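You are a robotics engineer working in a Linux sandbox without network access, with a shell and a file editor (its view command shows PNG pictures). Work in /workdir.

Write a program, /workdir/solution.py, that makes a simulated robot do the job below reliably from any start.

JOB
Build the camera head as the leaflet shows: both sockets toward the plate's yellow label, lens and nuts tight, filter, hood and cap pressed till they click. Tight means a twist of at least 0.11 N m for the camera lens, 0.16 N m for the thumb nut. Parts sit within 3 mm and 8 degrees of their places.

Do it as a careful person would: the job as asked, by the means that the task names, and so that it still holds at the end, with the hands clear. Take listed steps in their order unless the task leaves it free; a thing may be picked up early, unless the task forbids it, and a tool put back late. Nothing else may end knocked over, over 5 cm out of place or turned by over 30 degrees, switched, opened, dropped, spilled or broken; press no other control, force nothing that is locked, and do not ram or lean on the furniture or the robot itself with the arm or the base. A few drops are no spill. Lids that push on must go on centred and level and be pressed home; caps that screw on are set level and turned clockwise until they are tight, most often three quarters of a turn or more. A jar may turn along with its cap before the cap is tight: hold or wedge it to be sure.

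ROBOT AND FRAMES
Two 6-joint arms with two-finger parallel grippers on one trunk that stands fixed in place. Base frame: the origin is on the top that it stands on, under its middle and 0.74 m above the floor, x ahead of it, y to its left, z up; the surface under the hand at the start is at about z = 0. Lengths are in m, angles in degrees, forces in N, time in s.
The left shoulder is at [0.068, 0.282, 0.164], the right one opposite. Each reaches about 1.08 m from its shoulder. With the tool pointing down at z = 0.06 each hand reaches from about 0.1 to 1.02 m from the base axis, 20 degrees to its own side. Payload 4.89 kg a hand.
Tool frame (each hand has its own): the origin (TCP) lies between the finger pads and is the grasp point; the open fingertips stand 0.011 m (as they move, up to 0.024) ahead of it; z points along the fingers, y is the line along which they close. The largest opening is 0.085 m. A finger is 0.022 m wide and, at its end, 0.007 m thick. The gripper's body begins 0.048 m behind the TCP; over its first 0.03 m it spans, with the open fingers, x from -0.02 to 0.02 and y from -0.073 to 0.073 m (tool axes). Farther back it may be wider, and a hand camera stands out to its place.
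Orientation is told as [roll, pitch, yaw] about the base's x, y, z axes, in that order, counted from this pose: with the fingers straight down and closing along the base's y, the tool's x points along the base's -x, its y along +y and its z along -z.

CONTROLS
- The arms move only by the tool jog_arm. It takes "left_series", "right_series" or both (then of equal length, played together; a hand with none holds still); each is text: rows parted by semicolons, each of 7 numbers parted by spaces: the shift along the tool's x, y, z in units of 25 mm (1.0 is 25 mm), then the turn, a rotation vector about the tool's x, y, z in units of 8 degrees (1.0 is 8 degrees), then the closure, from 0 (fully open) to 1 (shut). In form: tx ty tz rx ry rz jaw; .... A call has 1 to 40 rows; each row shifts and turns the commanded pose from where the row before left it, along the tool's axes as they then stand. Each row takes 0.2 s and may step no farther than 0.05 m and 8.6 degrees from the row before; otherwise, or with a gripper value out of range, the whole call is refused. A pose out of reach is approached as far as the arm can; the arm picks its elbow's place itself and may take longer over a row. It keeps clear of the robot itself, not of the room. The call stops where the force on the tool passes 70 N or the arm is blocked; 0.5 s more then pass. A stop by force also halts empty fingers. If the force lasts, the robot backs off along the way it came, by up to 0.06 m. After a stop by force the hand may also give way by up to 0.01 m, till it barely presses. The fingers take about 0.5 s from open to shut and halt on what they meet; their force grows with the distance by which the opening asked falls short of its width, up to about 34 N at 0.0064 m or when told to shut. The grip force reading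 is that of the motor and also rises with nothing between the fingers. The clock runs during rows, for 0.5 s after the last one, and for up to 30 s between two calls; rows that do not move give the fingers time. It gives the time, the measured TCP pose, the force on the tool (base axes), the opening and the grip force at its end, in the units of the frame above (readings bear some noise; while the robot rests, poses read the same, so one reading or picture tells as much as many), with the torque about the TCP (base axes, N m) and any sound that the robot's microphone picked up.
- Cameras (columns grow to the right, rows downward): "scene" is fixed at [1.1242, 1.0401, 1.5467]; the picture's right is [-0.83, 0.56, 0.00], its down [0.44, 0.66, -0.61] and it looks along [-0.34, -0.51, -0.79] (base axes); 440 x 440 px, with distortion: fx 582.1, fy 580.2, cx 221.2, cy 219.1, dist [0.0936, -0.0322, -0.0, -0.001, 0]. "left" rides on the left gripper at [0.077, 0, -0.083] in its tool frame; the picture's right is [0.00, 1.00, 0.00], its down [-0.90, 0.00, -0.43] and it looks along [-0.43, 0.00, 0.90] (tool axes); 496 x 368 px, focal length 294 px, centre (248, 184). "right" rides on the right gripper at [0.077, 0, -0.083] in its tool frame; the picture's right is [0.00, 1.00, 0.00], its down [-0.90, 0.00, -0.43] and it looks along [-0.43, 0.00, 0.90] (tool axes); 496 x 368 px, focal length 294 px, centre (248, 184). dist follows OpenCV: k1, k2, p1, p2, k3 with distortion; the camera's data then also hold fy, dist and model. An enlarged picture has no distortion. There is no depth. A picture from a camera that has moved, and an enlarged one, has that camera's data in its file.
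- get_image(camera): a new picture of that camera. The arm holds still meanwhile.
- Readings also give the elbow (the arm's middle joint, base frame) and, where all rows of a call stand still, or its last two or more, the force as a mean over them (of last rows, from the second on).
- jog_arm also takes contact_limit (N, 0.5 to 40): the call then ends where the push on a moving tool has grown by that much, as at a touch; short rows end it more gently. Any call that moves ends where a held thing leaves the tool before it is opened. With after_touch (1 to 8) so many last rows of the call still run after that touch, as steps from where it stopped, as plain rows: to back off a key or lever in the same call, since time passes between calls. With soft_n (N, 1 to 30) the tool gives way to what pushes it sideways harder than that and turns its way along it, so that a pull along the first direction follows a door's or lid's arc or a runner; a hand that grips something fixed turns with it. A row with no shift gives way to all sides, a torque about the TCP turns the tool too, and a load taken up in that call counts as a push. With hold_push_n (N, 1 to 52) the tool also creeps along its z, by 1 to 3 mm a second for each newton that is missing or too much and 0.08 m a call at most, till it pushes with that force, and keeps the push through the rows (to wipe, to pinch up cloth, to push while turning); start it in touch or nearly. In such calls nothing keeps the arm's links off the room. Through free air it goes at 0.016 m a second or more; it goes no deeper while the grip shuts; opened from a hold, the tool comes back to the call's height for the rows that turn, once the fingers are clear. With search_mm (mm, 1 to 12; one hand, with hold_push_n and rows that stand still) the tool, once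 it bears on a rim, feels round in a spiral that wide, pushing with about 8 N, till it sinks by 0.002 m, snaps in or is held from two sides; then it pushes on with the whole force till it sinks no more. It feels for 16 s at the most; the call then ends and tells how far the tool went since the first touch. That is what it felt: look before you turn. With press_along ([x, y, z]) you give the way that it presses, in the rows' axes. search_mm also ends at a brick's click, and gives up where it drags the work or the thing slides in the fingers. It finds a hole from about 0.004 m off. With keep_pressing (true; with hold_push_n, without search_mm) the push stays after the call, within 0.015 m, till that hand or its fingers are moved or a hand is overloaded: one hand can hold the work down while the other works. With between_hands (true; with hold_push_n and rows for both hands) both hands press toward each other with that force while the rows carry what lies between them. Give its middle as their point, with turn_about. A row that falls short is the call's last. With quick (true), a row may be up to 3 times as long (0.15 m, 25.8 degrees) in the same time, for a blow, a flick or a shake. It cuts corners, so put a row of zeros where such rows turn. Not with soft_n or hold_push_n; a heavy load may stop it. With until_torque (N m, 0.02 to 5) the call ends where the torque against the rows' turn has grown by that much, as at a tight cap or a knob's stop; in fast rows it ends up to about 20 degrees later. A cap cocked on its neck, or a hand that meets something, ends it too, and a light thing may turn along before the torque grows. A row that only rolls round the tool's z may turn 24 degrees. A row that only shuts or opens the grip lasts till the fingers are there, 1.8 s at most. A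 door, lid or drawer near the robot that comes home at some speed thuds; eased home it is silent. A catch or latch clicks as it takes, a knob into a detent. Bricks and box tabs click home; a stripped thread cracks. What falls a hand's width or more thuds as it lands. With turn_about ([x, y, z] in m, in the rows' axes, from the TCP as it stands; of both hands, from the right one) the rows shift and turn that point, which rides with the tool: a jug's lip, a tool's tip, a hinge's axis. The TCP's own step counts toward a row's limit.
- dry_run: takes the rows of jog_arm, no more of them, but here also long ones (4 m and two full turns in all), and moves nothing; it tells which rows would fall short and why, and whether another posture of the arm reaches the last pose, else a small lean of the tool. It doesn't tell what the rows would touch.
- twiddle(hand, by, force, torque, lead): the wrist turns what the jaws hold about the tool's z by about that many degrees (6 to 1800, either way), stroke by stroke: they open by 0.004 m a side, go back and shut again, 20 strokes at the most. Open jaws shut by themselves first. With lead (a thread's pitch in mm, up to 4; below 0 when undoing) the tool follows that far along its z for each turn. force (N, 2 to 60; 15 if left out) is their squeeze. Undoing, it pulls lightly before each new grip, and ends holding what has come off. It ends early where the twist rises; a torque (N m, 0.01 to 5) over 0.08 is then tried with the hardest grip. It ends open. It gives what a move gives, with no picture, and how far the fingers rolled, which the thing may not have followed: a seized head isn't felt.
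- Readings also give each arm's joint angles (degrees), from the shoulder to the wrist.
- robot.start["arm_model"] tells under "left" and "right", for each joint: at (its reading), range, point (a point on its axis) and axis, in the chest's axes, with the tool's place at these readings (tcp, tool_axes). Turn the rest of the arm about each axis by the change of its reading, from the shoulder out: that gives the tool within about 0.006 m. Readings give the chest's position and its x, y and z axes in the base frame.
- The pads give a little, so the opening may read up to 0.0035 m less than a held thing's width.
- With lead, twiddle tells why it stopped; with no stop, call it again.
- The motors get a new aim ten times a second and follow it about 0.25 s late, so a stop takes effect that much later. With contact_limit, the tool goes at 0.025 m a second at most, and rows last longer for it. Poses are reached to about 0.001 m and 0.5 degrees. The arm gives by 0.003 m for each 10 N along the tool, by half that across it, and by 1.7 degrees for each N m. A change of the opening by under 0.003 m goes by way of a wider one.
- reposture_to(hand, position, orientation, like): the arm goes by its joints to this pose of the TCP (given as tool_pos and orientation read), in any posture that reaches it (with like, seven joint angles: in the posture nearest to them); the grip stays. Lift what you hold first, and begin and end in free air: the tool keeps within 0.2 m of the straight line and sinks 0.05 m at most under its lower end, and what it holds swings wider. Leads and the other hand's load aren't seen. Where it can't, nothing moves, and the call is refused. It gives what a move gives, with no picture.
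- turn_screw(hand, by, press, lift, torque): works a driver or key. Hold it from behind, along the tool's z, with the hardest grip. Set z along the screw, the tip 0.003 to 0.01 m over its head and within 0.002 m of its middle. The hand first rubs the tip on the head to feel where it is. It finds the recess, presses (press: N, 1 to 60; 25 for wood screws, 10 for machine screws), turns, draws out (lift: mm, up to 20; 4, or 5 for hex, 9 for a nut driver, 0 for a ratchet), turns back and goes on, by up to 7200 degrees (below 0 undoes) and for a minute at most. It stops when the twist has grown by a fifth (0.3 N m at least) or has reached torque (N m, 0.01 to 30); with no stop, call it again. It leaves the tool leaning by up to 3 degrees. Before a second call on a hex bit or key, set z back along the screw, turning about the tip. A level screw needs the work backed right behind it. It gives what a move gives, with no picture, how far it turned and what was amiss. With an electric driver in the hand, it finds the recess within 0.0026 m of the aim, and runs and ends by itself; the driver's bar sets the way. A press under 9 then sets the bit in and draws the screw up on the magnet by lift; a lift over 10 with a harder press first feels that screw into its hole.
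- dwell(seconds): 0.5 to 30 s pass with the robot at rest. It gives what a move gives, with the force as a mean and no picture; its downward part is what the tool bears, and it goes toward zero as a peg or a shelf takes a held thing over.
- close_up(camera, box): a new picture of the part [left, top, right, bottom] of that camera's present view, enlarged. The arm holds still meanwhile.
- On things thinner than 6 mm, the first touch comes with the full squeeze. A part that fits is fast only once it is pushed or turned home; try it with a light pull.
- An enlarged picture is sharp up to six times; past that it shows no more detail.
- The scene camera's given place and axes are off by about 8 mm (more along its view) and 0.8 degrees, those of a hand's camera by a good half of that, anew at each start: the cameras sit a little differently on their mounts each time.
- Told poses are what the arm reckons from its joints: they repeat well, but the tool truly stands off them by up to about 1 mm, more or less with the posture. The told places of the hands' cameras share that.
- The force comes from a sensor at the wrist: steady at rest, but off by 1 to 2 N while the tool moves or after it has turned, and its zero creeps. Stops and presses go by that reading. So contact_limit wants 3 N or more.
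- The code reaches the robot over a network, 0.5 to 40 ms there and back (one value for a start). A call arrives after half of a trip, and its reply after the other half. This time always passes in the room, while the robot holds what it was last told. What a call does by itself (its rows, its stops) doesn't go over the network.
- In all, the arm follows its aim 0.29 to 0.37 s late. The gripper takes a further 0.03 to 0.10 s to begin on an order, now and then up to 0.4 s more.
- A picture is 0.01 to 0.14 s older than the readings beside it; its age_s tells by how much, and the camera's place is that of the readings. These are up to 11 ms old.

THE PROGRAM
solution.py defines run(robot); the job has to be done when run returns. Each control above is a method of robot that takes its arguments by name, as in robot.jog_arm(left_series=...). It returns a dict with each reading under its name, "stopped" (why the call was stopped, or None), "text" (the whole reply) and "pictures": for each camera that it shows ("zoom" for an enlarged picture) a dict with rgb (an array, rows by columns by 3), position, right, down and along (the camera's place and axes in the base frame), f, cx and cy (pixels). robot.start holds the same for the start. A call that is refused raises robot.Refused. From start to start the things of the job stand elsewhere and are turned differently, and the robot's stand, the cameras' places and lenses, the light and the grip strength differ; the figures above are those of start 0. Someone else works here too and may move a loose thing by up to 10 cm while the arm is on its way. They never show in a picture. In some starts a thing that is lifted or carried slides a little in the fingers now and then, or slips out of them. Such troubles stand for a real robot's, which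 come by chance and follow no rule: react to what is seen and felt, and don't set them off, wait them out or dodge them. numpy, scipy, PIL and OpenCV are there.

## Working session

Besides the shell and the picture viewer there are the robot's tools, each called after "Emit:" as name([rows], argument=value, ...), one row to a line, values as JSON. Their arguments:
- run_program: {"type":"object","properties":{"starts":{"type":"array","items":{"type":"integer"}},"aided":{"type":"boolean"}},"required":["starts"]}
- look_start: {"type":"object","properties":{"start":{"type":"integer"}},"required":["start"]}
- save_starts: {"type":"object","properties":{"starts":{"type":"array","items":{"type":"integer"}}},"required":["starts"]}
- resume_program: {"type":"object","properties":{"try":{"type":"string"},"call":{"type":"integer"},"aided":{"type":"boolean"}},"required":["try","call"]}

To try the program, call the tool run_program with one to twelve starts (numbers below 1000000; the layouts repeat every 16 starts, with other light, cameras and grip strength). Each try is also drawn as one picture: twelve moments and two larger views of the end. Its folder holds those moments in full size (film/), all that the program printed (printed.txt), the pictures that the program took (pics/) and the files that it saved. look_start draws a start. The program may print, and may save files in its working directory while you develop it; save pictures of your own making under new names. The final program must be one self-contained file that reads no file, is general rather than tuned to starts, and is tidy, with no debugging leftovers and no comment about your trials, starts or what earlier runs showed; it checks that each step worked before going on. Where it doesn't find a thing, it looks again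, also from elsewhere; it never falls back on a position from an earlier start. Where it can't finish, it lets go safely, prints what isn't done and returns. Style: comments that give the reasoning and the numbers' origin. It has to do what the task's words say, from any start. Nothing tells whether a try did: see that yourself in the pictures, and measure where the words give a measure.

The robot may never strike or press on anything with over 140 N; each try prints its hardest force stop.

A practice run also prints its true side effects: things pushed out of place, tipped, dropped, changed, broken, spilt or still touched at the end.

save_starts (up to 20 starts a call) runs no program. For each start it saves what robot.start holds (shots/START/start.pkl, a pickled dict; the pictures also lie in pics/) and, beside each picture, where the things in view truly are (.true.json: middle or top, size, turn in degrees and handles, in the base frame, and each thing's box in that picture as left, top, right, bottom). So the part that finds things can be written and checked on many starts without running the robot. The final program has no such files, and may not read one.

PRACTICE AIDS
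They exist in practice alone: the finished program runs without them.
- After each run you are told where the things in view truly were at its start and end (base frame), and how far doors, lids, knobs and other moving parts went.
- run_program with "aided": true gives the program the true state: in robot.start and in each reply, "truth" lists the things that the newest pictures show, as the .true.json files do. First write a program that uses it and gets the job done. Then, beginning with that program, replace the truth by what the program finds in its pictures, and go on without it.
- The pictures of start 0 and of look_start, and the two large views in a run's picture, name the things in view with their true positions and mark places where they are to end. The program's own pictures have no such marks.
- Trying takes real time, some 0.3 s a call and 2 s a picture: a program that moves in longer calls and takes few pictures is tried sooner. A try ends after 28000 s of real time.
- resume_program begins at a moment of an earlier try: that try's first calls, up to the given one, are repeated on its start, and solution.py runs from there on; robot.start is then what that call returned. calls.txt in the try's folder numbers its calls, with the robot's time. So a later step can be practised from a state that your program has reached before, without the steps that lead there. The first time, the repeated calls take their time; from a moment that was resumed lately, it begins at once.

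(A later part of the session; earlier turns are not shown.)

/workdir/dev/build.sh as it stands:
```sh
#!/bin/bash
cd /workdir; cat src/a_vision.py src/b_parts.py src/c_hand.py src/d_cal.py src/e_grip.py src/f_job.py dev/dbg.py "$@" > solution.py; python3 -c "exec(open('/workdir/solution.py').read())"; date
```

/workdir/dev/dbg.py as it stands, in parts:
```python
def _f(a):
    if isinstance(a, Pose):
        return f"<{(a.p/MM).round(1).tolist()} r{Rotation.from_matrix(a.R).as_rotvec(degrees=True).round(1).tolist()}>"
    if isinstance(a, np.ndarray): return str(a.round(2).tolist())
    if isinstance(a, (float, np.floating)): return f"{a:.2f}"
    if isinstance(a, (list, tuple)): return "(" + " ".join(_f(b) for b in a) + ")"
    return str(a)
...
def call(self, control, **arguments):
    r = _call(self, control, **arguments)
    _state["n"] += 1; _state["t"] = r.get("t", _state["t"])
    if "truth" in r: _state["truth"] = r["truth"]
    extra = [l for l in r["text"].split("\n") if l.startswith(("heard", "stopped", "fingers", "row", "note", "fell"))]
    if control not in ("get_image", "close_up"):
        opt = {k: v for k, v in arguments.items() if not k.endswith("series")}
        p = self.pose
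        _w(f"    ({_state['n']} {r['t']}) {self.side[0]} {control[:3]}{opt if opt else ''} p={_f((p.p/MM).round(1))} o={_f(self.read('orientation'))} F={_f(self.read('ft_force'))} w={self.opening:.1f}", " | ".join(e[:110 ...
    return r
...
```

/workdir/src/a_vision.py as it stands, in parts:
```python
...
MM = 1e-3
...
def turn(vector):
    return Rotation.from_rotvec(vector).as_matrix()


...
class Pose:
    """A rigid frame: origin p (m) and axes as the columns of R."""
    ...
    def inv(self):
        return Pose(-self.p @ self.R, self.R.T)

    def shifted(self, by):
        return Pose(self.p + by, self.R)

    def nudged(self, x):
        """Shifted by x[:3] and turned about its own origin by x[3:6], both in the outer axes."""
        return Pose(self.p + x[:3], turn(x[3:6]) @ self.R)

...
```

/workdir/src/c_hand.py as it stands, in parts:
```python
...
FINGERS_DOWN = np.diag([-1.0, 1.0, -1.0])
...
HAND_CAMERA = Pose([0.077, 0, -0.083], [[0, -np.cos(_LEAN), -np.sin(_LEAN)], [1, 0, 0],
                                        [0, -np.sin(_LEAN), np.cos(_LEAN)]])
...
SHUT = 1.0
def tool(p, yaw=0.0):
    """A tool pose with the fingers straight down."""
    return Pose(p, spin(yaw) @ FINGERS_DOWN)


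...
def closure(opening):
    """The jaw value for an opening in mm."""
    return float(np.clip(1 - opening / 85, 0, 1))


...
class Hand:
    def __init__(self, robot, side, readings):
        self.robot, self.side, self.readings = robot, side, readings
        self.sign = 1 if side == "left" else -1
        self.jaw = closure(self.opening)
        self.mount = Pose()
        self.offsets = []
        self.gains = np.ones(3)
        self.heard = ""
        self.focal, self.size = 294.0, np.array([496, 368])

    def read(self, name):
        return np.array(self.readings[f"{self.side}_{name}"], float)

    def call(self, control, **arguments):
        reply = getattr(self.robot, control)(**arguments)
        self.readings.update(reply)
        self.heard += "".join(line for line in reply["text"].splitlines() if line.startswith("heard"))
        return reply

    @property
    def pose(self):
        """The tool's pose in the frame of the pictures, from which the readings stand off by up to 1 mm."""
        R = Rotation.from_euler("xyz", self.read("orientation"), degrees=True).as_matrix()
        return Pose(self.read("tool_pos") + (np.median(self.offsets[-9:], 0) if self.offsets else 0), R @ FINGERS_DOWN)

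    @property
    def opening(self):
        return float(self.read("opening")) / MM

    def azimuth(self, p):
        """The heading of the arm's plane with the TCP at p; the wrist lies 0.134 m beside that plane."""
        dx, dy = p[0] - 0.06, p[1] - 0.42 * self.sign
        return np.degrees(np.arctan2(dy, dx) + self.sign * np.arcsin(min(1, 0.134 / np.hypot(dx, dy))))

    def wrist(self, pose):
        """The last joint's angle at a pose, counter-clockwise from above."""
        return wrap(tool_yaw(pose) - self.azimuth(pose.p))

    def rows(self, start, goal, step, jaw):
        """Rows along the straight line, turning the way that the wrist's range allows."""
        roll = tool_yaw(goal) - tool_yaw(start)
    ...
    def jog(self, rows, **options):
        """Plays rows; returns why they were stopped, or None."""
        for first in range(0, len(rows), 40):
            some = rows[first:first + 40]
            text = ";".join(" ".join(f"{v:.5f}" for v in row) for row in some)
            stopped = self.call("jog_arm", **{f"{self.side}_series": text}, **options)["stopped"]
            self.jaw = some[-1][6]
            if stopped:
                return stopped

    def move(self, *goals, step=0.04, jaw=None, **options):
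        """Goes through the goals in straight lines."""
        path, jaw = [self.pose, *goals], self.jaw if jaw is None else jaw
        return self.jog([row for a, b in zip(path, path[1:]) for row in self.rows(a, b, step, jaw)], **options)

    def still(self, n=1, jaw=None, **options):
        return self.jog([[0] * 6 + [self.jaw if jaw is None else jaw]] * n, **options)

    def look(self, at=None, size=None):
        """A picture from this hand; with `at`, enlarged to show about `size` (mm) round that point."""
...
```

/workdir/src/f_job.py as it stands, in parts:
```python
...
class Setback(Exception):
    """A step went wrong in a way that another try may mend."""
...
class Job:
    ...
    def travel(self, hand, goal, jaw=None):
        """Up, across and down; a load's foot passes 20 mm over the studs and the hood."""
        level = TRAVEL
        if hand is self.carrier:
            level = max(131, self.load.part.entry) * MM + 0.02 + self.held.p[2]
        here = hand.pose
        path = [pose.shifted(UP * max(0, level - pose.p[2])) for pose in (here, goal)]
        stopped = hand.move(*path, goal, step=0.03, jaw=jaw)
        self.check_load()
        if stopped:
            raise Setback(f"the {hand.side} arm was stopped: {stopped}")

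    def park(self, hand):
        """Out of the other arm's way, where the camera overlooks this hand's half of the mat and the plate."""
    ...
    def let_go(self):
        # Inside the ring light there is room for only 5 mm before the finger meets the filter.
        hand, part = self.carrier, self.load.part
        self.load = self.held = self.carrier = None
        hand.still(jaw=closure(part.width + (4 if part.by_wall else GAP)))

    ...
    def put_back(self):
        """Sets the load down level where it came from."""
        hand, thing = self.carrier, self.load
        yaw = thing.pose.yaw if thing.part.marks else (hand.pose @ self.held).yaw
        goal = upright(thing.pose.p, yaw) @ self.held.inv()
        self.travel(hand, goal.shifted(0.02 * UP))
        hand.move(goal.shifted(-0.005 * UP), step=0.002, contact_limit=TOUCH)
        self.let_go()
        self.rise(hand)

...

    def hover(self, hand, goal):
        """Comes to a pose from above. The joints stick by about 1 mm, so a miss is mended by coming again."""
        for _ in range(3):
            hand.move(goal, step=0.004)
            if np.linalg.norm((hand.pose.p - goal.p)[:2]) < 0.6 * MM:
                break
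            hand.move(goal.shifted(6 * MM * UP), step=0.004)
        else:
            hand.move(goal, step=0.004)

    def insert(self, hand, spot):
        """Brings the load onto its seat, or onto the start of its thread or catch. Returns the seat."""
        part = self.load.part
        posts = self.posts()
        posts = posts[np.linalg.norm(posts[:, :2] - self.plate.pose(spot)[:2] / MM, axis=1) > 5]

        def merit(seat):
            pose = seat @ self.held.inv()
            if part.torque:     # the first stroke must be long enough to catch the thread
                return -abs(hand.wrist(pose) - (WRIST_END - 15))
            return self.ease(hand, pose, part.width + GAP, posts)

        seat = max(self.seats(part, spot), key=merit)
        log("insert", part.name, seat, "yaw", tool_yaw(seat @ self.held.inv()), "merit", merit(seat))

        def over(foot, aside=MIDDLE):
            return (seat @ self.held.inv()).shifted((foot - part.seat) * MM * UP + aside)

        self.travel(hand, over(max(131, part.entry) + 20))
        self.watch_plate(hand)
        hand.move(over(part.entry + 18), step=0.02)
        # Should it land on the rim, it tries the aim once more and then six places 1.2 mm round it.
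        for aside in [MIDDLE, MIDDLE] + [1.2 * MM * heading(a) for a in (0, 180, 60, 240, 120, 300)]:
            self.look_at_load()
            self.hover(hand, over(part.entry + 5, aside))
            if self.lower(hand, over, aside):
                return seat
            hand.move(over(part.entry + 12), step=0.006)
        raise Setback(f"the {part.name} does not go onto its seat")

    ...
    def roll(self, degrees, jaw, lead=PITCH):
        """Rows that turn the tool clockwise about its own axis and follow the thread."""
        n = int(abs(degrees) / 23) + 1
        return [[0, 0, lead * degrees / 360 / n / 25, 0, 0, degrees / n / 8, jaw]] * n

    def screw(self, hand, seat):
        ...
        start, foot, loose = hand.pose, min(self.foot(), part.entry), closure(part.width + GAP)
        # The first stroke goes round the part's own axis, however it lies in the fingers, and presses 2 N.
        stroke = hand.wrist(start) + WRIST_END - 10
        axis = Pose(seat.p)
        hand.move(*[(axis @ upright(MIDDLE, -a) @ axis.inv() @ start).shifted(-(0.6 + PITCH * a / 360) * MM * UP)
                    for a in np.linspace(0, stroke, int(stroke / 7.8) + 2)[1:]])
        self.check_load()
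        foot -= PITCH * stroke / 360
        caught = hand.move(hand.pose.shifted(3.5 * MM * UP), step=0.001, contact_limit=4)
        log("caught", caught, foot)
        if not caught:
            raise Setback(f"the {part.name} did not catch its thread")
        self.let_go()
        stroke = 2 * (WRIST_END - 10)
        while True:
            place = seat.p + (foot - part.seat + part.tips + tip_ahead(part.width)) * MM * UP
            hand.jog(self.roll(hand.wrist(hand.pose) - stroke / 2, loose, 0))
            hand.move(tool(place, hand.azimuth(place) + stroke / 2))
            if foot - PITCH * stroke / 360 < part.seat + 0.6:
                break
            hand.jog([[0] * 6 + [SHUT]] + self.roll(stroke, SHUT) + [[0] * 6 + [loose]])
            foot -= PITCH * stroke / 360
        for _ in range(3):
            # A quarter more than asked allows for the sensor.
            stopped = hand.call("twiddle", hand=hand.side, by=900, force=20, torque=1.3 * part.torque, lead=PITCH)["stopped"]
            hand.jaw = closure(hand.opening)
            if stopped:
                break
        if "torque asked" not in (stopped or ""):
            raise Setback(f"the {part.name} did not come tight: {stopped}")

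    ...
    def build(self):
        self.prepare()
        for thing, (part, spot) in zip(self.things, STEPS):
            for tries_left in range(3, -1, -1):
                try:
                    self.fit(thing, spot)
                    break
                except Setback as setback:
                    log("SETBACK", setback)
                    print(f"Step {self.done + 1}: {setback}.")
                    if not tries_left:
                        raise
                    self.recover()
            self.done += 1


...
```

```bash
cd /workdir && cat > dev/x7.py <<'EOF'

def run(robot):
    readings = dict(robot.start)
    h = Hand(robot, "right", readings)
    aim = tool(h.pose.p)
    def go(goal, step, tag, meas=False, **o):
        nonlocal aim
        rows = h.rows(h.pose if meas else aim, goal, step, 0.5)
        h.jog(rows, **o)
        for r in rows: aim = aim @ Pose(np.multiply(r[:3], .025), turn(np.radians(8)*np.array(r[3:6])))
        h.offsets=[]
        e = h.pose
        c = h.look().told @ HAND_CAMERA.inv()
        h.offsets=[]
        print(tag, ((e.p-aim.p)/MM).round(1), Rotation.from_matrix(e.R@aim.R.T).as_rotvec(degrees=True).round(2), '| pic', ((c.p-aim.p)/MM).round(2), Rotation.from_matrix(c.R@aim.R.T).as_rotvec(degrees=True).round(2))
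    for x, y, yaw in ((0.49,0.08,12),(0.45,-0.1,100),(0.55,0.12,-100)):
        go(tool([x,y,0.25],yaw),0.03,"trav")
        go(tool([x,y,0.18],yaw),0.02,"fast")
        go(tool([x,y,0.17],yaw),0.004,"down")
        go(tool([x,y,0.176],yaw),0.004,"up  ")
        go(tool([x+.0005,y+.0005,0.17],yaw),0.004,"side")
        go(tool([x+.001,y+.001,0.165],yaw),0.002,"side",contact_limit=5)
        go(tool([x,y,0.25],yaw),0.02,"rise")
EOF
dev/build.sh dev/x7.py
```

```text
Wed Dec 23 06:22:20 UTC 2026
```

Emit:
run_program(starts=[5])

```text
start 5: the program ran to its end; ended at 36 s after 42 calls; force stops 0; side effects: none; picture: runs/018_start5/film.png
truly, at the start (base frame, m): head plate middle [0.49, 0.08, 0.065], turned 103.0 degrees; inspection camera middle [0.498, -0.097, 0.024], turned 101.0 degrees; line laser middle [0.618, 0.172, 0.023], turned 84.0 degrees; line laser middle [0.619, 0.209, 0.023], turned 123.0 degrees; spacer tube middle [0.4, -0.225, 0.05], turned 90.0 degrees; spacer tube middle [0.4, -0.17, 0.05], turned 90.0 degrees; spacer tube middle [0.4, -0.115, 0.05], turned 90.0 degrees; ring light middle [0.422, 0.266, 0.009], turned 95.0 degrees; diffuser ring middle [0.356, 0.488, 0.005], turned 56.0 degrees; camera lens middle [0.49, -0.161, 0.023], turned 83.0 degrees; lens filter middle [0.495, -0.233, 0.008], turned 57.0 degrees; lens hood middle [0.63, -0.187, 0.016], turned 93.0 degrees; lens cap middle [0.633, -0.034, 0.006], turned 80.0 degrees; thumb nut middle [0.598, 0.316, 0.007], turned 59.0 degrees; thumb nut middle [0.523, 0.463, 0.007], turned 100.0 degrees; thumb nut middle [0.648, 0.396, 0.007], turned 77.0 degrees
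truly, at the end (base frame, m): head plate middle [0.49, 0.08, 0.065], turned 103.0 degrees; inspection camera middle [0.498, -0.097, 0.024], turned 101.0 degrees; line laser middle [0.618, 0.172, 0.023], turned 84.0 degrees; line laser middle [0.619, 0.209, 0.023], turned 123.0 degrees; spacer tube middle [0.4, -0.225, 0.05], turned 90.0 degrees; spacer tube middle [0.4, -0.17, 0.05], turned 90.0 degrees; spacer tube middle [0.4, -0.115, 0.05], turned 90.0 degrees; ring light middle [0.422, 0.266, 0.009], turned 95.0 degrees; diffuser ring middle [0.356, 0.488, 0.005], turned 56.0 degrees; camera lens middle [0.49, -0.161, 0.023], turned 83.0 degrees; lens filter middle [0.495, -0.233, 0.008], turned 57.0 degrees; lens hood middle [0.63, -0.187, 0.016], turned 93.0 degrees; lens cap middle [0.633, -0.034, 0.006], turned 80.0 degrees; thumb nut middle [0.598, 0.316, 0.007], turned 59.0 degrees; thumb nut middle [0.523, 0.463, 0.007], turned 100.0 degrees; thumb nut middle [0.648, 0.396, 0.007], turned 77.0 degrees
trav [ 0.1  0.2 -0.6] [-0.08 -0.12 -0.2 ] | pic [ 1.07  0.48 -0.72] [-0.05 -0.22 -0.12]
fast [ 0.1 -0.2 -0.4] [-0.08 -0.12 -0.2 ] | pic [ 1.    0.2  -0.88] [-0.01 -0.17 -0.15]
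down [ 0.1 -0.2 -0.5] [-0.08 -0.12 -0.2 ] | pic [ 1.02  0.18 -0.66] [-0.02 -0.18 -0.15]
up   [ 0.1 -0.3 -0.3] [-0.08 -0.12 -0.2 ] | pic [ 0.84  0.13 -0.34] [-0.   -0.19 -0.13]
side [ 0.5  0.  -0.8] [-0.08 -0.12 -0.2 ] | pic [ 1.32  0.4  -1.07] [-0.02 -0.18 -0.14]
side [ 0.3  0.  -0.7] [-0.08 -0.12 -0.2 ] | pic [ 0.99  0.48 -0.9 ] [-0.03 -0.16 -0.14]
rise [-0.2 -0.2  0.1] [-0.06 -0.22 -0.2 ] | pic [ 0.59  0.28 -0.28] [ 0.02 -0.24 -0.13]
trav [ 0.6 -0.1 -0.8] [0.08 0.12 0.1 ] | pic [ 1.26 -0.06 -1.36] [0.17 0.04 0.16]
fast [-0.  -0.4 -0.8] [0.08 0.12 0.1 ] | pic [ 0.73  0.25 -1.15] [0.17 0.1  0.12]
down [ 0.5 -0.2 -0.5] [0.08 0.12 0.1 ] | pic [ 1.05  0.03 -0.79] [0.16 0.03 0.11]
up   [ 0.4 -0.4 -0.5] [0.08 0.12 0.1 ] | pic [ 0.92  0.25 -0.87] [0.17 0.04 0.11]
side [ 0.1 -0.9 -0.6] [0.08 0.12 0.1 ] | pic [ 0.7   0.02 -1.19] [0.15 0.05 0.11]
side [ 0.3 -0.4 -0.7] [0.08 0.12 0.1 ] | pic [ 1.03  0.02 -1.29] [0.15 0.03 0.11]
rise [ 0.3 -0.6 -0.4] [0.08 0.12 0.1 ] | pic [ 0.93 -0.34 -0.76] [0.18 0.03 0.13]
trav [ 0.8 -0.3 -0.4] [-0.16  0.23 -0.1 ] | pic [ 1.43  0.07 -0.99] [-0.14  0.12 -0.02]
fast [ 0.5 -0.3 -0.6] [ 0.1  -0.02 -0.  ] | pic [ 1.34 -0.21 -1.05] [ 0.17 -0.13  0.09]
down [ 0.4 -0.4 -0.2] [ 0.1  -0.02 -0.  ] | pic [ 1.36 -0.2  -0.77] [ 0.18 -0.14  0.09]
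up   [ 0.4 -0.5 -0.1] [ 0.08 -0.12 -0.  ] | pic [ 1.28 -0.19 -0.67] [ 0.18 -0.16  0.09]
side [-0.  -0.8 -0.7] [ 0.1  -0.02 -0.  ] | pic [ 0.82 -0.71 -1.35] [ 0.16 -0.12  0.09]
side [ 0.3 -0.6 -0.7] [ 0.1  -0.02 -0.  ] | pic [ 1.06 -0.41 -1.15] [ 0.16 -0.14  0.1 ]
rise [ 0.4 -0.4 -0.4] [ 0.08 -0.12 -0.  ] | pic [ 1.08 -0.39 -0.88] [ 0.18 -0.16  0.09]
```

```bash
cd /workdir && python3 - <<'EOF'
import re
s=open('src/c_hand.py').read()
s=s.replace('''        self.focal, self.size = 294.0, np.array([496, 368])
''','''        self.focal, self.size = 294.0, np.array([496, 368])
        self.aim = self.reading     # the commanded pose: rows start from it, not from the noisy reading
''')
s=s.replace('''    @property
    def pose(self):
        """The tool's pose in the frame of the pictures, from which the readings stand off by up to 1 mm."""
        R = Rotation.from_euler("xyz", self.read("orientation"), degrees=True).as_matrix()
        return Pose(self.read("tool_pos") + (np.median(self.offsets[-9:], 0) if self.offsets else 0), R @ FINGERS_DOWN)
''','''    @property
    def reading(self):
        R = Rotation.from_euler("xyz", self.read("orientation"), degrees=True).as_matrix()
        return Pose(self.read("tool_pos"), R @ FINGERS_DOWN)

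    @property
    def offset(self):
        """The pictures place the tool up to 1 mm off the readings; all planning is done in their frame."""
        return np.median(self.offsets[-9:], 0) if self.offsets else np.zeros(3)

    @property
    def pose(self):
        return self.reading.shifted(self.offset)
''')
s=s.replace('''            self.jaw = some[-1][6]
            if stopped:
                return stopped

    def move(self, *goals, step=0.04, jaw=None, **options):
        """Goes through the goals in straight lines."""
        path, jaw = [self.pose, *goals], self.jaw if jaw is None else jaw
''','''            start, self.jaw = self.aim, some[-1][6]
            for row in some:
                self.aim = self.aim @ Pose(np.multiply(row[:3], 0.025), turn(np.radians(row[3:6]) * 8))
            if stopped and "contact_limit" in options:      # the aim stays on its line, as far as the tool got
                way = self.aim.p - start.p
                self.aim = self.aim.shifted(way * ((self.reading.p - self.aim.p) @ way) / (way @ way))
            elif stopped:
                self.aim = self.reading
            if stopped:
                return stopped

    def mend_aim(self):
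        """In free air the tool scatters by 0.2 mm round its aim, so each reading mends a part of the estimate."""
        miss = np.r_[self.reading.p - self.aim.p, Rotation.from_matrix(self.reading.R @ self.aim.R.T).as_rotvec()]
        self.aim = self.aim.nudged(miss * (0.3 if np.linalg.norm(miss[:3]) < 2 * MM else 1))

    def move(self, *goals, step=0.04, jaw=None, **options):
        """Goes through the goals in straight lines."""
        path, jaw = [self.aim.shifted(self.offset), *goals], self.jaw if jaw is None else jaw
''')
open('src/c_hand.py','w').write(s)

s=open('src/f_job.py').read()
s=s.replace('''            raise Setback(f"the {hand.side} arm was stopped: {stopped}")
''','''            raise Setback(f"the {hand.side} arm was stopped: {stopped}")
        hand.mend_aim()
''')
a=s.index('    def hover('); b=s.index('    def insert(')
s=s[:a]+s[b:]
s=s.replace('''            self.hover(hand, over(part.entry + 5, aside))
''','''            hand.mend_aim()
            hand.move(over(part.entry + 5, aside), step=0.004)
''')
a=s.index('        caught = hand.move('); b=s.index('        self.let_go()\n        stroke = 2')
s=s[:a]+s[b:]
s=s.replace('''            hand.jog([[0] * 6 + [SHUT]] + self.roll(stroke, SHUT) + [[0] * 6 + [loose]])
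''','''            hand.jog([[0] * 6 + [SHUT]] + self.roll(stroke, SHUT))
            if abs(hand.opening - part.width) > 3:
                raise Setback(f"the {part.name} came off its thread")
            hand.still(jaw=loose)
''')
s=s.replace('''            hand.jaw = closure(hand.opening)
''','''            hand.jaw, hand.aim = closure(hand.opening), hand.reading
''')
s=s.replace('''            for tries_left in range(3, -1, -1):''','''            for tries_left in range(1, -1, -1):''')
open('src/f_job.py','w').write(s)
s=open('dev/dbg.py').read()
s=s.replace('''" | ".join(e[:110] for e in extra))''','''" | ".join(e[:110] for e in extra), r["text"].replace("\\n"," ")[:0] if control!="twiddle" else "T="+_f(self.read("torque")))''')
open('dev/dbg.py','w').write(s)
EOF
dev/build.sh
```

```text
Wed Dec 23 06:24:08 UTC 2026
```

Emit:
run_program(starts=[2,0])

```text
start 2: the program ran to its end; ended at 321 s after 235 calls; force stops 0; side effects: none; picture: runs/019_start2/film.png
truly, at the start (base frame, m): head plate middle [0.45, 0.118, 0.065], turned 81.0 degrees; inspection camera middle [0.624, -0.006, 0.024], turned 105.0 degrees; line laser middle [0.592, 0.223, 0.023], turned 103.0 degrees; line laser middle [0.605, 0.182, 0.023], turned 95.0 degrees; spacer tube middle [0.4, -0.225, 0.05], turned 90.0 degrees; spacer tube middle [0.4, -0.17, 0.05], turned 90.0 degrees; spacer tube middle [0.4, -0.115, 0.05], turned 90.0 degrees; ring light middle [0.438, 0.318, 0.009], turned 92.0 degrees; diffuser ring middle [0.364, 0.49, 0.005], turned 114.0 degrees; camera lens middle [0.503, -0.07, 0.023], turned 121.0 degrees; lens filter middle [0.479, -0.276, 0.008], turned 102.0 degrees; lens hood middle [0.577, -0.185, 0.016], turned 77.0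 degrees; lens cap middle [0.577, -0.084, 0.006], turned 89.0 degrees; thumb nut middle [0.657, 0.366, 0.007], turned 100.0 degrees; thumb nut middle [0.548, 0.391, 0.007], turned 110.0 degrees; thumb nut middle [0.534, 0.521, 0.007], turned 80.0 degrees
truly, at the end (base frame, m): head plate middle [0.45, 0.118, 0.065], turned 78.0 degrees; inspection camera middle [0.457, 0.117, 0.038], turned 80.0 degrees; line laser middle [0.408, 0.071, 0.037], turned 54.0 degrees; spacer tube middle [0.4, -0.225, 0.05], turned 90.0 degrees; spacer tube middle [0.4, -0.17, 0.05], turned 90.0 degrees; spacer tube middle [0.36, -0.079, 0.012], turned 44.0 degrees; ring light middle [0.438, 0.318, 0.009], turned 92.0 degrees; diffuser ring middle [0.364, 0.49, 0.005], turned 114.0 degrees; camera lens middle [0.45, 0.118, 0.081], turned -107.0 degrees; lens filter middle [0.45, 0.118, 0.106], turned 146.0 degrees; lens hood middle [0.577, -0.185, 0.016], turned 77.0 degrees; lens cap middle [0.577, -0.084, 0.006], turned 89.0 degrees; thumb nut middle [0.657, 0.366, 0.007], turned 100.0 degrees; thumb nut middle [0.548, 0.391, 0.007], turned 110.0 degrees; thumb nut middle [0.534, 0.521, 0.007], turned 80.0 degrees
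Step 3: the filter slipped out of the fingers.
Step 6: the spacer slipped out of the fingers.
Step 6: the spacer is nowhere to be seen.
Gave up: the spacer is nowhere to be seen. Not fitted: spacer, spacer, spacer, ring light, diffuser, nut, nut, nut, hood, cap.

start 0: the program ran to its end; ended at 119 s after 96 calls; force stops 0; side effects: none; picture: runs/019_start0/film.png
truly, at the start (base frame, m): head plate middle [0.511, 0.132, 0.065], turned 91.0 degrees; inspection camera middle [0.42, -0.025, 0.024], turned 128.0 degrees; line laser middle [0.624, 0.244, 0.023], turned 63.0 degrees; line laser middle [0.562, 0.301, 0.023], turned 67.0 degrees; spacer tube middle [0.4, -0.225, 0.05], turned 90.0 degrees; spacer tube middle [0.4, -0.17, 0.05], turned 90.0 degrees; spacer tube middle [0.4, -0.115, 0.05], turned 90.0 degrees; ring light middle [0.42, 0.299, 0.009], turned 94.0 degrees; diffuser ring middle [0.388, 0.503, 0.005], turned 79.0 degrees; camera lens middle [0.512, -0.047, 0.023], turned 58.0 degrees; lens filter middle [0.483, -0.242, 0.008], turned 69.0 degrees; lens hood middle [0.551, -0.174, 0.016], turned 107.0 degrees; lens cap middle [0.635, -0.024, 0.006], turned 68.0 degrees; thumb nut middle [0.642, 0.349, 0.007], turned 65.0 degrees; thumb nut middle [0.504, 0.46, 0.007], turned 110.0 degrees; thumb nut middle [0.578, 0.416, 0.007], turned 79.0 degrees
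truly, at the end (base frame, m): head plate middle [0.511, 0.132, 0.065], turned 91.0 degrees; inspection camera middle [0.511, 0.127, 0.042], turned 1.0 degrees; line laser middle [0.624, 0.244, 0.023], turned 63.0 degrees; line laser middle [0.562, 0.301, 0.023], turned 67.0 degrees; spacer tube middle [0.4, -0.225, 0.05], turned 90.0 degrees; spacer tube middle [0.4, -0.17, 0.05], turned 90.0 degrees; spacer tube middle [0.4, -0.115, 0.05], turned 90.0 degrees; ring light middle [0.42, 0.299, 0.009], turned 94.0 degrees; diffuser ring middle [0.388, 0.503, 0.005], turned 79.0 degrees; camera lens middle [0.512, -0.047, 0.023], turned 58.0 degrees; lens filter middle [0.483, -0.242, 0.008], turned 69.0 degrees; lens hood middle [0.551, -0.174, 0.016], turned 107.0 degrees; lens cap middle [0.635, -0.024, 0.006], turned 68.0 degrees; thumb nut middle [0.642, 0.349, 0.007], turned 65.0 degrees; thumb nut middle [0.504, 0.46, 0.007], turned 110.0 degrees; thumb nut middle [0.578, 0.416, 0.007], turned 79.0 degrees
Step 1: the camera does not sit in its place.
Step 1: the camera is nowhere to be seen.
Gave up: the camera is nowhere to be seen. Not fitted: camera, lens, filter, laser, laser, spacer, spacer, spacer, ring light, diffuser, nut, nut, nut, hood, cap.
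```

```bash
cd /workdir; sed -n '/fetch camera/,$p' runs/019_start0/log.txt | cut -c1-250 | head -40; echo ------; sed -n '/insert lens/,$p' runs/019_start2/log.txt | grep -v spot | cut -c1-220 | head -150
```

```text
[48 45.1] fetch camera <[414.5, -29.9, -0.0] r[-0.0, 0.0, 128.5]> yaw 128.49 clear 30.12
    (49 54.8) r jog p=[414.4, -29.9, 104.3] o=[0.2, -0.1, 128.3] F=[1.5, 1.7, 0.8] w=52.1  
[50 54.8] sight <[415.3, -29.0, -0.1] r[-0.0, 0.0, 128.5]> 0.92
    (51 56.0) r jog p=[414.7, -29.3, 81.7] o=[0.2, -0.1, 128.3] F=[1.1, 1.7, 0.5] w=52.1  
    (52 58.7) r jog{'contact_limit': 5.0} p=[415.3, -28.3, 43.9] o=[0.2, -0.1, 128.3] F=[0.1, -0.4, 0.1] w=52.1  
    (53 60.0) r jog p=[415.2, -28.4, 44.0] o=[0.1, -0.1, 128.3] F=[0.1, -0.7, 0.1] w=43.9  
[54 60.0] gripped <[415.2, -28.9, -0.1] r[-0.0, 0.0, 128.6]> 0.76
[54 60.0] insert camera <[511.8, 131.2, 14.0] r[0.0, 0.0, 0.9]> yaw 0.65 merit 6.45
    (55 65.3) r jog p=[511.9, 131.3, 195.2] o=[0.1, -0.2, 0.7] F=[-1.1, -1.9, -1.9] w=43.9  
[56 65.3] watch <[511.2, 131.0, 0.0] r[-0.0, 0.0, 1.1]> 0.83
    (57 67.2) r jog p=[512.1, 131.4, 83.8] o=[0.1, -0.2, 0.7] F=[-1.0, -1.5, -1.6] w=43.9  
[58 67.2] hold camera same 0.63 [0.11, -0.44, 0.08, -0.03, -0.03, 0.02] moved 0.58 [0.27, -0.4, -0.04, -0.25, -0.11, 0.03]
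    (59 69.0) r jog p=[511.7, 131.1, 71.6] o=[0.1, -0.2, 0.7] F=[-0.6, -1.7, -1.5] w=43.9  
    (60 70.9) r jog{'contact_limit': 5.0} p=[512.3, 131.2, 64.1] o=[0.0, -0.3, 0.7] F=[-0.2, -0.2, 0.6] w=43.9 stopped in row 7 (right hand): the force on the tool changed by as much as was asked; the commanded pose now l 
[60 70.9] lower 19.88
[61 70.9] hold camera same 0.50 [-0.03, -0.0, 0.02, 0.01, 0.05, 0.02] moved 0.52 [0.13, -0.01, 0.02, 0.09, 1.02, 0.12]
    (62 72.4) r jog{'contact_limit': 7.0} p=[512.4, 131.3, 64.0] o=[0.0, -0.2, 0.7] F=[0.3, -0.1, 1.4] w=43.9 stopped in row 4 (right hand): the force on the tool changed by as much as was asked; the commanded pose now l 
[62 72.4] lowered 19.76
[63 72.4] hold camera same 0.52 [-0.01, -0.01, 0.03, 0.01, 0.0, -0.0] moved 0.52 [-0.0, -0.02, 0.04, 0.06, 0.12, 0.0]
    (64 73.9) r jog{'contact_limit': 7.0} p=[512.1, 131.5, 63.9] o=[-0.3, -0.2, 0.6] F=[0.2, 0.5, 1.0] w=43.9 stopped in row 4 (right hand): the force on the tool changed by as much as was asked; the commanded pose now l 
[64 73.9] lowered 19.64
[65 73.9] hold camera same 0.48 [-0.05, -0.0, 0.03, -0.01, 0.01, 0.03] moved 0.48 [-0.08, 0.0, 0.06, -0.01, 0.01, 0.07]
    (66 75.4) r jog{'contact_limit': 7.0} p=[512.2, 131.5, 63.9] o=[-0.3, -0.2, 0.6] F=[0.3, 0.1, 1.4] w=43.9 stopped in row 4 (right hand): the force on the tool changed by as much as was asked; the commanded pose now l 
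[66 75.4] lowered 19.61
[67 75.4] hold camera same 0.49 [-0.05, 0.02, 0.02, 0.0, 0.0, 0.02] moved 0.49 [-0.08, 0.02, 0.04, 0.02, -0.03, 0.03]
    (68 76.9) r jog{'contact_limit': 7.0} p=[512.3, 131.5, 63.9] o=[-0.3, -0.2, 0.6] F=[-0.1, -0.1, 1.1] w=43.9 stopped in row 4 (right hand): the force on the tool changed by as much as was asked; the commanded pose now l 
[68 76.9] lowered 19.63
    (69 78.0) r jog p=[512.3, 131.6, 63.8] o=[0.0, 0.2, 0.7] F=[-0.6, 0.8, -0.4] w=52.3  
    (70 80.1) r jog p=[512.2, 131.5, 199.1] o=[0.0, 0.2, 0.6] F=[0.2, -0.2, -0.5] w=52.3  
    (71 83.6) r jog p=[571.9, 132.9, 220.0] o=[0.2, 0.3, 90.8] F=[0.6, 1.2, -0.1] w=85.2  
[72 83.6] plate <[511.9, 131.0, -0.0] r[0.0, -0.0, 1.0]> 0.91
[73 83.6] inspect camera [0.31, 0.2, 10.93] 0.62 0.18
[73 83.6] SETBACK the camera does not sit in its place
    (74 87.6) r jog p=[541.1, -230.0, 398.5] o=[0.1, 16.1, 0.2] F=[0.2, 0.0, -0.1] w=85.2  
    (75 88.9) r jog p=[541.1, -229.9, 398.3] o=[0.0, 16.1, 0.2] F=[0.1, 0.2, 0.0] w=85.2  
    (77 90.5) l jog p=[540.8, 430.0, 399.9] o=[-0.1, 16.1, 0.1] F=[-0.4, 0.3, 0.5] w=85.2  
    (79 93.2) r jog p=[471.4, -49.7, 319.0] o=[0.1, 15.9, -0.2] F=[0.0, -0.1, -0.4] w=85.2  
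    (81 96.0) r jog p=[541.5, -229.9, 398.8] o=[0.2, 16.0, -0.2] F=[-0.1, 0.3, -0.5] w=85.2  
    (82 98.5) l jog p=[470.6, 249.3, 318.9] o=[-0.1, 16.1, 0.1] F=[0.1, 0.5, 0.6] w=85.2  
    (84 101.2) l jog p=[540.2, 430.1, 399.5] o=[-0.1, 16.1, 0.1] F=[-0.1, -0.3, 0.0] w=85.2  
------
[79 84.9] insert lens <[449.8, 118.6, 58.0] r[0.0, 0.0, 130.7]> yaw -159.12 merit -1.40
    (80 90.4) r jog p=[450.2, 118.7, 201.7] o=[0.2, 0.0, -159.1] F=[0.2, -0.8, -2.0] w=35.2  
[81 90.4] watch <[448.0, 117.9, 0.0] r[-0.0, 0.0, -9.3]> 0.83
    (82 91.9) r jog p=[449.4, 118.8, 131.0] o=[0.2, 0.0, -159.1] F=[-0.1, 0.0, -1.0] w=35.2  
[83 91.9] hold lens same 0.75 [0.3, 0.13, 0.22, -0.1, 0.36, 0.0] moved 0.76 [0.31, 0.13, 0.23, -0.18, 0.66, 0.0]
    (84 93.5) r jog p=[449.2, 118.4, 117.8] o=[0.2, 0.0, -159.1] F=[-0.3, 0.0, -1.7] w=35.2  
    (85 95.3) r jog{'contact_limit': 5.0} p=[449.9, 118.7, 112.5] o=[0.1, 0.0, -159.1] F=[0.2, -0.1, 0.4] w=35.2 stopped in row 6 (right hand): the force on the tool changed by as much as was asked; the commanded pose no
[85 95.3] lower 61.11
[86 95.3] hold lens same 0.81 [0.0, -0.02, 0.03, -0.04, 0.24, 0.0] moved 0.81 [-0.0, -0.02, 0.04, -0.07, 0.36, 0.0]
    (87 104.2) r jog p=[449.9, 118.6, 111.6] o=[-0.1, 0.0, -104.3] F=[0.7, 0.9, 2.4] w=35.2  
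    (88 105.2) r jog p=[449.9, 118.6, 111.5] o=[-0.1, 0.0, -119.5] F=[0.6, 1.1, 3.0] w=35.2  
    (89 106.3) r jog p=[449.9, 118.6, 111.5] o=[-0.1, 0.0, -119.5] F=[0.8, 1.1, 3.1] w=44.4  
    (90 109.9) r jog p=[449.9, 118.6, 111.8] o=[0.0, 0.1, -155.5] F=[0.3, -0.1, -0.2] w=44.4  
    (91 110.8) r jog p=[449.9, 118.6, 111.9] o=[-0.1, 0.2, -155.7] F=[0.0, -0.2, -0.1] w=44.4  
    (92 114.8) r jog p=[449.9, 118.7, 111.2] o=[-0.1, 0.2, -119.7] F=[0.5, 0.7, 5.4] w=35.6  
    (93 115.9) r jog p=[449.9, 118.8, 110.2] o=[-0.1, 0.2, -119.7] F=[0.7, 1.1, 2.8] w=44.4  
    (94 119.5) r jog p=[450.1, 118.9, 110.5] o=[0.1, -0.1, -155.2] F=[0.0, -0.3, 0.0] w=44.4  
    (95 120.4) r jog p=[450.0, 118.9, 110.7] o=[0.1, -0.1, -155.4] F=[0.1, 0.0, 0.0] w=44.4  
    (96 172.1) r twi{'hand': 'right', 'by': 900, 'force': 20, 'torque': 0.14300000000000002, 'lead': 1.0} p=[449.8, 118.7, 108.4] o=[0.6, -0.6, 8.8] F=[0.5, 0.3, 1.3] w=52.8 fingers rolled: 769.0 | stopped: the twist at 
    (97 173.7) r jog p=[449.7, 118.7, 200.3] o=[0.6, -0.6, 8.8] F=[0.2, 0.8, 1.0] w=52.8  
    (98 176.8) r jog p=[509.5, 108.8, 220.0] o=[0.0, 0.1, 80.6] F=[0.1, 0.3, 0.2] w=85.1  
[99 176.8] plate <[449.9, 118.7, -0.0] r[-0.0, -0.0, -11.3]> 0.88
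[100 176.8] inspect lens [-0.07, 0.14, -0.39] 0.00 0.74
[100 176.8] fetch filter <[479.2, -275.3, -0.0] r[-0.0, -0.0, 0.0]> yaw 50.00 clear 12.71
    (101 181.1) r jog p=[479.1, -275.0, 85.4] o=[0.0, 0.0, 50.0] F=[0.0, 0.1, 1.2] w=47.3  
[102 181.1] sight <[479.6, -275.2, -0.0] r[-0.0, 0.0, 0.0]> 0.93
    (103 182.2) r jog p=[479.8, -275.1, 51.1] o=[-0.1, -0.1, 50.0] F=[0.5, 0.3, 1.0] w=47.3  
    (104 184.3) r jog{'contact_limit': 5.0} p=[479.6, -275.1, 25.4] o=[-0.1, -0.1, 50.0] F=[-0.4, -0.1, -0.2] w=47.3  
    (105 185.5) r jog p=[479.5, -275.0, 25.3] o=[-0.1, -0.1, 50.0] F=[0.0, -0.4, 0.0] w=38.5  
[106 185.5] gripped <[479.7, -275.0, -0.1] r[-0.0, 0.0, -0.0]> 0.93
[106 185.5] insert filter <[449.9, 118.7, 98.0] r[0.0, 0.0, 58.7]> yaw 108.66 merit 11.91
    (107 187.5) r jog p=[479.4, -273.9, 162.1] o=[-0.2, -0.3, 49.9] F=[-0.1, -0.1, -0.5] w=0.0 stopped in row 8 (right hand): the held thing left the tool; the commanded pose is now the measured one 
[107 187.5] SETBACK the filter slipped out of the fingers
    (108 190.3) r jog p=[540.5, -230.7, 399.1] o=[-0.1, 16.0, 0.3] F=[-0.5, 0.5, 0.1] w=85.1  
    (109 191.6) r jog p=[540.6, -230.9, 398.9] o=[0.0, 16.1, -0.1] F=[-0.4, 0.2, 0.0] w=85.1  
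[111 191.6] fetch filter <[472.7, -267.0, -0.0] r[-0.0, 0.0, -0.0]> yaw -0.00 clear 14.28
    (112 195.3) r jog p=[472.8, -267.5, 85.0] o=[0.0, 0.2, -0.1] F=[-0.1, 0.2, 0.5] w=47.3  
[113 195.3] sight <[473.4, -267.2, -0.0] r[-0.0, 0.0, -0.0]> 0.89
    (114 196.4) r jog p=[473.2, -267.5, 51.0] o=[0.0, 0.1, -0.1] F=[-0.6, 0.1, 0.3] w=47.3  
    (115 198.5) r jog{'contact_limit': 5.0} p=[473.4, -267.0, 25.5] o=[0.0, 0.1, -0.1] F=[-0.1, -0.1, 0.0] w=47.3  
    (116 199.7) r jog p=[473.5, -267.0, 25.6] o=[0.0, 0.1, -0.1] F=[0.2, 0.1, 0.4] w=38.7  
[117 199.7] gripped <[473.7, -267.2, -0.1] r[0.0, 0.0, -0.0]> 0.90
[117 199.7] insert filter <[449.9, 118.7, 98.0] r[0.0, 0.0, 48.7]> yaw 48.56 merit 11.96
    (118 204.4) r jog p=[449.2, 119.4, 176.3] o=[-0.3, 0.0, 48.5] F=[-0.1, -0.9, -1.4] w=38.5  
[119 204.4] watch <[448.1, 117.9, 0.0] r[-0.0, 0.0, -11.4]> 0.73
    (120 205.5) r jog p=[450.2, 118.8, 146.6] o=[-0.3, 0.1, 48.4] F=[0.2, 0.0, -0.9] w=38.5  
[121 205.5] hold filter same 0.74 [0.2, 0.24, 0.17, 0.05, 0.18, 0.0] moved 0.76 [0.29, 0.23, 0.07, 0.17, 0.43, 0.0]
    (122 207.1) r jog p=[449.9, 118.8, 133.7] o=[0.2, -0.1, 48.4] F=[0.2, -0.3, -0.4] w=38.5  
    (123 209.3) r jog{'contact_limit': 5.0} p=[450.5, 118.9, 124.1] o=[0.1, -0.2, 48.4] F=[0.2, 0.0, 0.4] w=38.5 heard: snap | stopped in row 7 (right hand): the force on the tool changed by as much as was asked; the com
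[123 209.3] lower 98.16
[123 209.3] pressed 98.16 heard: snap
    (124 210.4) r jog p=[449.6, 118.5, 124.1] o=[0.2, -0.2, 48.4] F=[-0.1, -0.1, -0.3] w=46.9  
    (125 211.8) r jog p=[449.0, 118.2, 200.0] o=[0.1, -0.2, 48.4] F=[-0.1, -0.1, -1.1] w=46.9  
    (126 213.7) r jog p=[509.2, 106.3, 220.0] o=[0.3, -0.2, 78.9] F=[-1.1, -0.2, -0.9] w=85.1  
[127 213.7] plate <[450.0, 118.8, -0.0] r[-0.0, -0.0, -11.4]> 0.85
[128 213.7] inspect filter [-0.17, 0.28, 0.43] -0.00 0.86
    (129 217.4) r jog p=[540.5, -229.9, 398.9] o=[0.0, 15.9, 0.0] F=[-0.2, 0.5, 0.4] w=85.1  
[129 217.4] fetch laser <[590.5, 223.5, 0.0] r[0.0, -0.0, -0.0]> yaw -30.00 clear 13.11
    (130 220.9) l jog p=[591.2, 222.9, 115.4] o=[0.0, 0.0, -29.9] F=[0.9, 0.2, -0.4] w=23.1  
[131 220.9] sight <[591.1, 223.9, 0.0] r[0.0, 0.0, -0.0]> 0.79
    (132 221.9) l jog p=[591.4, 224.1, 82.5] o=[0.0, 0.0, -29.9] F=[0.2, 0.0, -0.1] w=23.1  
    (133 224.2) l jog{'contact_limit': 5.0} p=[591.6, 224.2, 55.2] o=[0.0, 0.0, -29.9] F=[0.3, 0.0, -0.1] w=23.1  
    (134 225.8) l jog p=[591.6, 224.2, 55.2] o=[0.0, 0.0, -29.9] F=[0.4, -0.1, -0.5] w=15.2  
[135 225.8] gripped <[591.5, 224.2, 0.0] r[-0.0, 0.0, -0.0]> 0.67
[135 225.8] insert laser <[429.9, 178.5, 14.0] r[0.0, 0.0, -41.4]> yaw -71.30 merit 8.23
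    (136 229.2) l jog p=[430.2, 179.0, 206.5] o=[-0.2, -0.1, -71.3] F=[1.5, -0.2, -1.3] w=15.2  
[137 229.2] watch <[449.1, 119.2, 0.0] r[0.0, -0.0, -11.2]> 0.89
    (138 231.1) l jog p=[430.3, 178.0, 105.5] o=[0.1, 0.0, -71.2] F=[1.1, -0.1, -1.3] w=15.2  
[139 231.1] hold laser same 0.74 [-0.14, 0.43, -0.2, 0.36, 0.17, -0.0] moved 0.76 [0.27, 0.43, -0.7, 0.74, 0.29, -0.0]
    (140 232.8) l jog p=[429.2, 177.8, 92.8] o=[0.2, -0.4, -71.3] F=[1.4, -0.2, -0.9] w=15.2  
    (141 234.6) l jog{'contact_limit': 5.0} p=[429.5, 178.1, 85.0] o=[0.2, -0.4, -71.2] F=[-0.5, 1.0, 0.1] w=15.2 stopped in row 6 (left hand): the force on the tool changed by as much as was asked; the commanded pose no
[141 234.6] lower 30.02
[142 234.6] hold laser same 0.75 [0.03, 0.05, -0.03, 0.11, 0.08, -0.0] moved 0.77 [0.15, 0.05, -0.16, 0.21, 0.17, -0.0]
    (143 236.0) l jog p=[429.4, 177.9, 99.2] o=[0.2, -0.4, -71.2] F=[0.1, 0.1, -0.6] w=15.2  
[144 236.0] hold laser same 0.75 [0.01, -0.0, 0.0, 0.11, 0.1, -0.0] moved 0.76 [-0.15, 0.02, 0.23, 0.2, 0.31, -0.0]
    (145 237.2) l jog p=[429.5, 178.2, 91.9] o=[0.7, -0.3, -71.2] F=[0.4, -0.1, -0.1] w=15.2  
    (146 239.1) l jog{'contact_limit': 5.0} p=[429.0, 178.3, 84.4] o=[0.6, -0.3, -71.2] F=[-2.0, 0.5, -1.5] w=14.7 stopped in row 6 (left hand): the force on the tool changed by as much as was asked; the commanded pose n
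[146 239.1] lower 29.46
[147 239.1] hold laser same 0.70 [0.02, 0.02, -0.05, 0.0, 0.0, -0.0] moved 0.75 [1.21, -0.07, -1.55, 0.05, -0.61, 0.0]
    (148 240.3) l jog{'contact_limit': 7.0} p=[428.7, 178.3, 75.5] o=[0.7, -0.3, -71.2] F=[-0.5, 0.1, -0.3] w=14.7  
    (149 241.9) l jog{'contact_limit': 7.0} p=[429.0, 178.4, 68.8] o=[0.7, -0.3, -71.2] F=[-0.3, 0.4, 3.3] w=14.7  
[149 241.9] lowered 13.89
    (150 243.0) l jog p=[429.1, 178.2, 67.8] o=[0.7, -0.3, -71.2] F=[0.4, 0.1, 0.3] w=22.9  
    (151 245.0) l jog p=[428.6, 178.1, 200.7] o=[0.8, -0.4, -71.2] F=[0.2, -0.2, -0.1] w=22.9  
    (152 246.9) l jog p=[508.7, 106.6, 220.2] o=[-0.1, -0.1, -101.2] F=[0.6, -0.3, -0.7] w=85.1  
[153 246.9] plate <[449.0, 119.4, -0.1] r[0.0, -0.0, -11.6]> 0.83
[154 246.9] inspect laser [0.06, -0.47, -0.59] 0.00 0.54
[154 246.9] fetch laser <[603.1, 182.7, 0.0] r[0.0, 0.0, -0.0]> yaw -90.00 clear 36.26
    (155 249.4) l jog p=[603.7, 182.6, 114.9] o=[0.0, -0.1, -90.2] F=[0.5, 0.0, -0.5] w=22.4  
[156 249.4] sight <[604.0, 182.5, 0.0] r[0.0, -0.0, 0.0]> 0.76
    (157 250.5) l jog p=[603.7, 182.4, 83.2] o=[0.1, -0.1, -90.2] F=[0.8, -0.5, 0.0] w=22.4  
    (158 252.8) l jog{'contact_limit': 5.0} p=[604.2, 182.4, 55.2] o=[0.1, -0.1, -90.2] F=[-0.2, -0.1, -0.4] w=22.4  
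    (159 254.0) l jog p=[604.2, 182.4, 55.4] o=[0.1, -0.1, -90.2] F=[-0.4, -0.3, -0.1] w=14.7  
[160 254.0] gripped <[604.6, 182.4, 0.0] r[0.0, 0.0, -0.0]> 0.68
[160 254.0] insert laser <[407.2, 72.3, 14.0] r[0.0, 0.0, -41.6]> yaw -131.79 merit 8.23
    (161 257.7) l jog p=[407.4, 72.2, 206.4] o=[0.2, 0.0, -131.7] F=[0.2, 0.1, -1.6] w=14.7  
[162 257.7] watch <[449.2, 119.3, 0.0] r[0.0, -0.0, -11.3]> 0.76
    (163 259.6) l jog p=[407.1, 72.5, 105.8] o=[0.2, 0.0, -131.7] F=[0.7, -0.5, -0.9] w=14.7  
[164 259.6] hold laser same 0.74 [-0.05, 0.03, -0.1, 0.34, 0.12, -0.0] moved 0.79 [0.28, 0.02, -0.5, 0.68, 0.18, -0.0]
    (165 261.2) l jog p=[407.0, 72.6, 92.2] o=[0.6, -0.2, -131.7] F=[0.0, -0.5, -0.9] w=14.7  
    (166 263.2) l jog{'contact_limit': 5.0} p=[407.0, 72.2, 79.0] o=[0.6, -0.2, -131.7] F=[0.5, 0.1, -0.3] w=14.7  
[166 263.2] lower 23.74
    (167 265.3) l jog{'contact_limit': 7.0} p=[406.9, 72.0, 69.1] o=[0.6, -0.1, -131.7] F=[-0.5, 0.3, 3.9] w=14.7  
[167 265.3] lowered 13.84
    (168 266.8) l jog p=[406.9, 72.0, 69.1] o=[0.6, -0.1, -131.7] F=[0.1, -0.3, 0.1] w=22.9  
    (169 268.8) l jog p=[406.6, 71.8, 200.1] o=[0.7, -0.1, -131.7] F=[0.0, 0.1, -0.5] w=22.9  
    (170 270.7) l jog p=[508.1, 107.3, 219.7] o=[0.0, -0.1, -101.8] F=[-0.4, -0.4, -0.4] w=85.1  
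[171 270.7] plate <[448.8, 119.3, -0.1] r[0.0, -0.0, -11.6]> 0.87
[172 270.7] inspect laser [0.14, -0.16, -0.78] -0.00 0.50
    (173 274.4) l jog p=[540.5, 429.8, 399.8] o=[-0.1, 16.1, 0.0] F=[-1.8, -0.7, 0.8] w=85.1  
[173 274.4] fetch spacer <[399.8, -114.0, 8.0] r[0.0, 0.0, 0.0]> yaw 50.00 clear 13.24
    (174 277.8) r jog p=[399.7, -114.1, 154.4] o=[-0.1, -0.1, 50.0] F=[-0.3, -0.2, -0.3] w=24.0  
[175 277.8] sight <[400.1, -114.2, 8.0] r[0.0, -0.0, 0.0]> 0.89
    (176 278.9) r jog p=[399.7, -113.7, 127.3] o=[-0.1, -0.1, 50.0] F=[-0.2, -0.3, -0.1] w=24.0  
    (177 281.4) r jog{'contact_limit': 5.0} p=[399.2, -114.3, 94.3] o=[-0.1, -0.1, 50.0] F=[0.0, 0.0, 0.0] w=24.0  
    (178 282.6) r jog p=[399.2, -114.3, 94.3] o=[-0.1, -0.1, 50.0] F=[0.4, 0.2, 0.0] w=15.6  
[179 282.6] gripped <[399.7, -113.9, 7.9] r[-0.0, -0.1, 0.0]> 0.59
[179 282.6] insert spacer <[490.7, 166.5, 14.0] r[0.0, 0.0, 18.4]> yaw 68.40 merit 12.00
    (180 284.6) r jog p=[403.5, -101.1, 237.5] o=[-0.1, -0.2, 51.0] F=[-0.2, 0.2, -0.2] w=0.0 stopped in row 8 (right hand): the held thing left the tool; the commanded pose is now the measured one 
[180 284.6] SETBACK the spacer slipped out of the fingers
    (181 288.0) r jog p=[540.5, -230.2, 398.6] o=[-0.3, 16.0, -0.3] F=[0.3, 0.6, 0.5] w=85.1  
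    (182 289.3) r jog p=[540.4, -230.0, 398.3] o=[-0.3, 16.0, -0.2] F=[-0.4, 0.8, 0.4] w=85.1  
    (188 291.0) l jog p=[540.5, 429.8, 399.8] o=[0.0, 16.2, 0.0] F=[-1.8, -1.0, 0.7] w=85.1  
    (194 294.0) r jog p=[470.3, -49.9, 319.3] o=[0.1, 15.9, -0.1] F=[0.1, 0.1, 0.6] w=85.1  
    (200 296.9) r jog p=[541.1, -230.2, 398.8] o=[0.2, 15.9, -0.1] F=[-0.1, 1.3, 0.4] w=85.1  
    (201 299.3) l jog p=[470.1, 250.4, 319.2] o=[0.0, 16.2, 0.0] F=[-1.9, -0.7, 1.0] w=85.1  
    (207 302.2) l jog p=[540.7, 430.2, 398.8] o=[-0.1, 16.1, 0.0] F=[-1.7, -1.0, 0.7] w=85.1  
    (208 304.3) r jog p=[631.1, -199.6, 298.9] o=[0.2, 16.0, -0.1] F=[-0.3, 0.7, 0.6] w=85.1  
    (214 306.9) r jog p=[541.3, -229.8, 398.8] o=[0.0, 16.1, 0.3] F=[0.2, 0.7, 0.3] w=85.1  
    (215 309.0) l jog p=[630.7, 399.8, 299.0] o=[0.0, 16.2, 0.0] F=[-1.8, -0.4, 1.0] w=85.1  
    (221 311.6) l jog p=[540.6, 430.3, 398.9] o=[0.0, 16.0, -0.1] F=[-1.7, -0.3, 0.7] w=85.1  
    (222 313.8) r jog p=[451.4, -320.2, 319.2] o=[-0.2, 16.0, 0.2] F=[0.5, 0.5, 0.4] w=85.1  
    (228 316.5) r jog p=[541.0, -230.2, 398.5] o=[-0.3, 16.0, 0.2] F=[-0.6, 0.3, 0.4] w=85.1  
    (229 318.6) l jog p=[450.9, 520.1, 318.8] o=[-0.1, 15.9, 0.0] F=[-1.9, -0.7, 0.9] w=85.1  
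[234 318.6] SETBACK the spacer is nowhere to be seen
    (235 321.3) l jog p=[541.2, 429.8, 399.1] o=[0.0, 15.9, -0.1] F=[-2.0, -0.2, 0.9] w=85.1  
```

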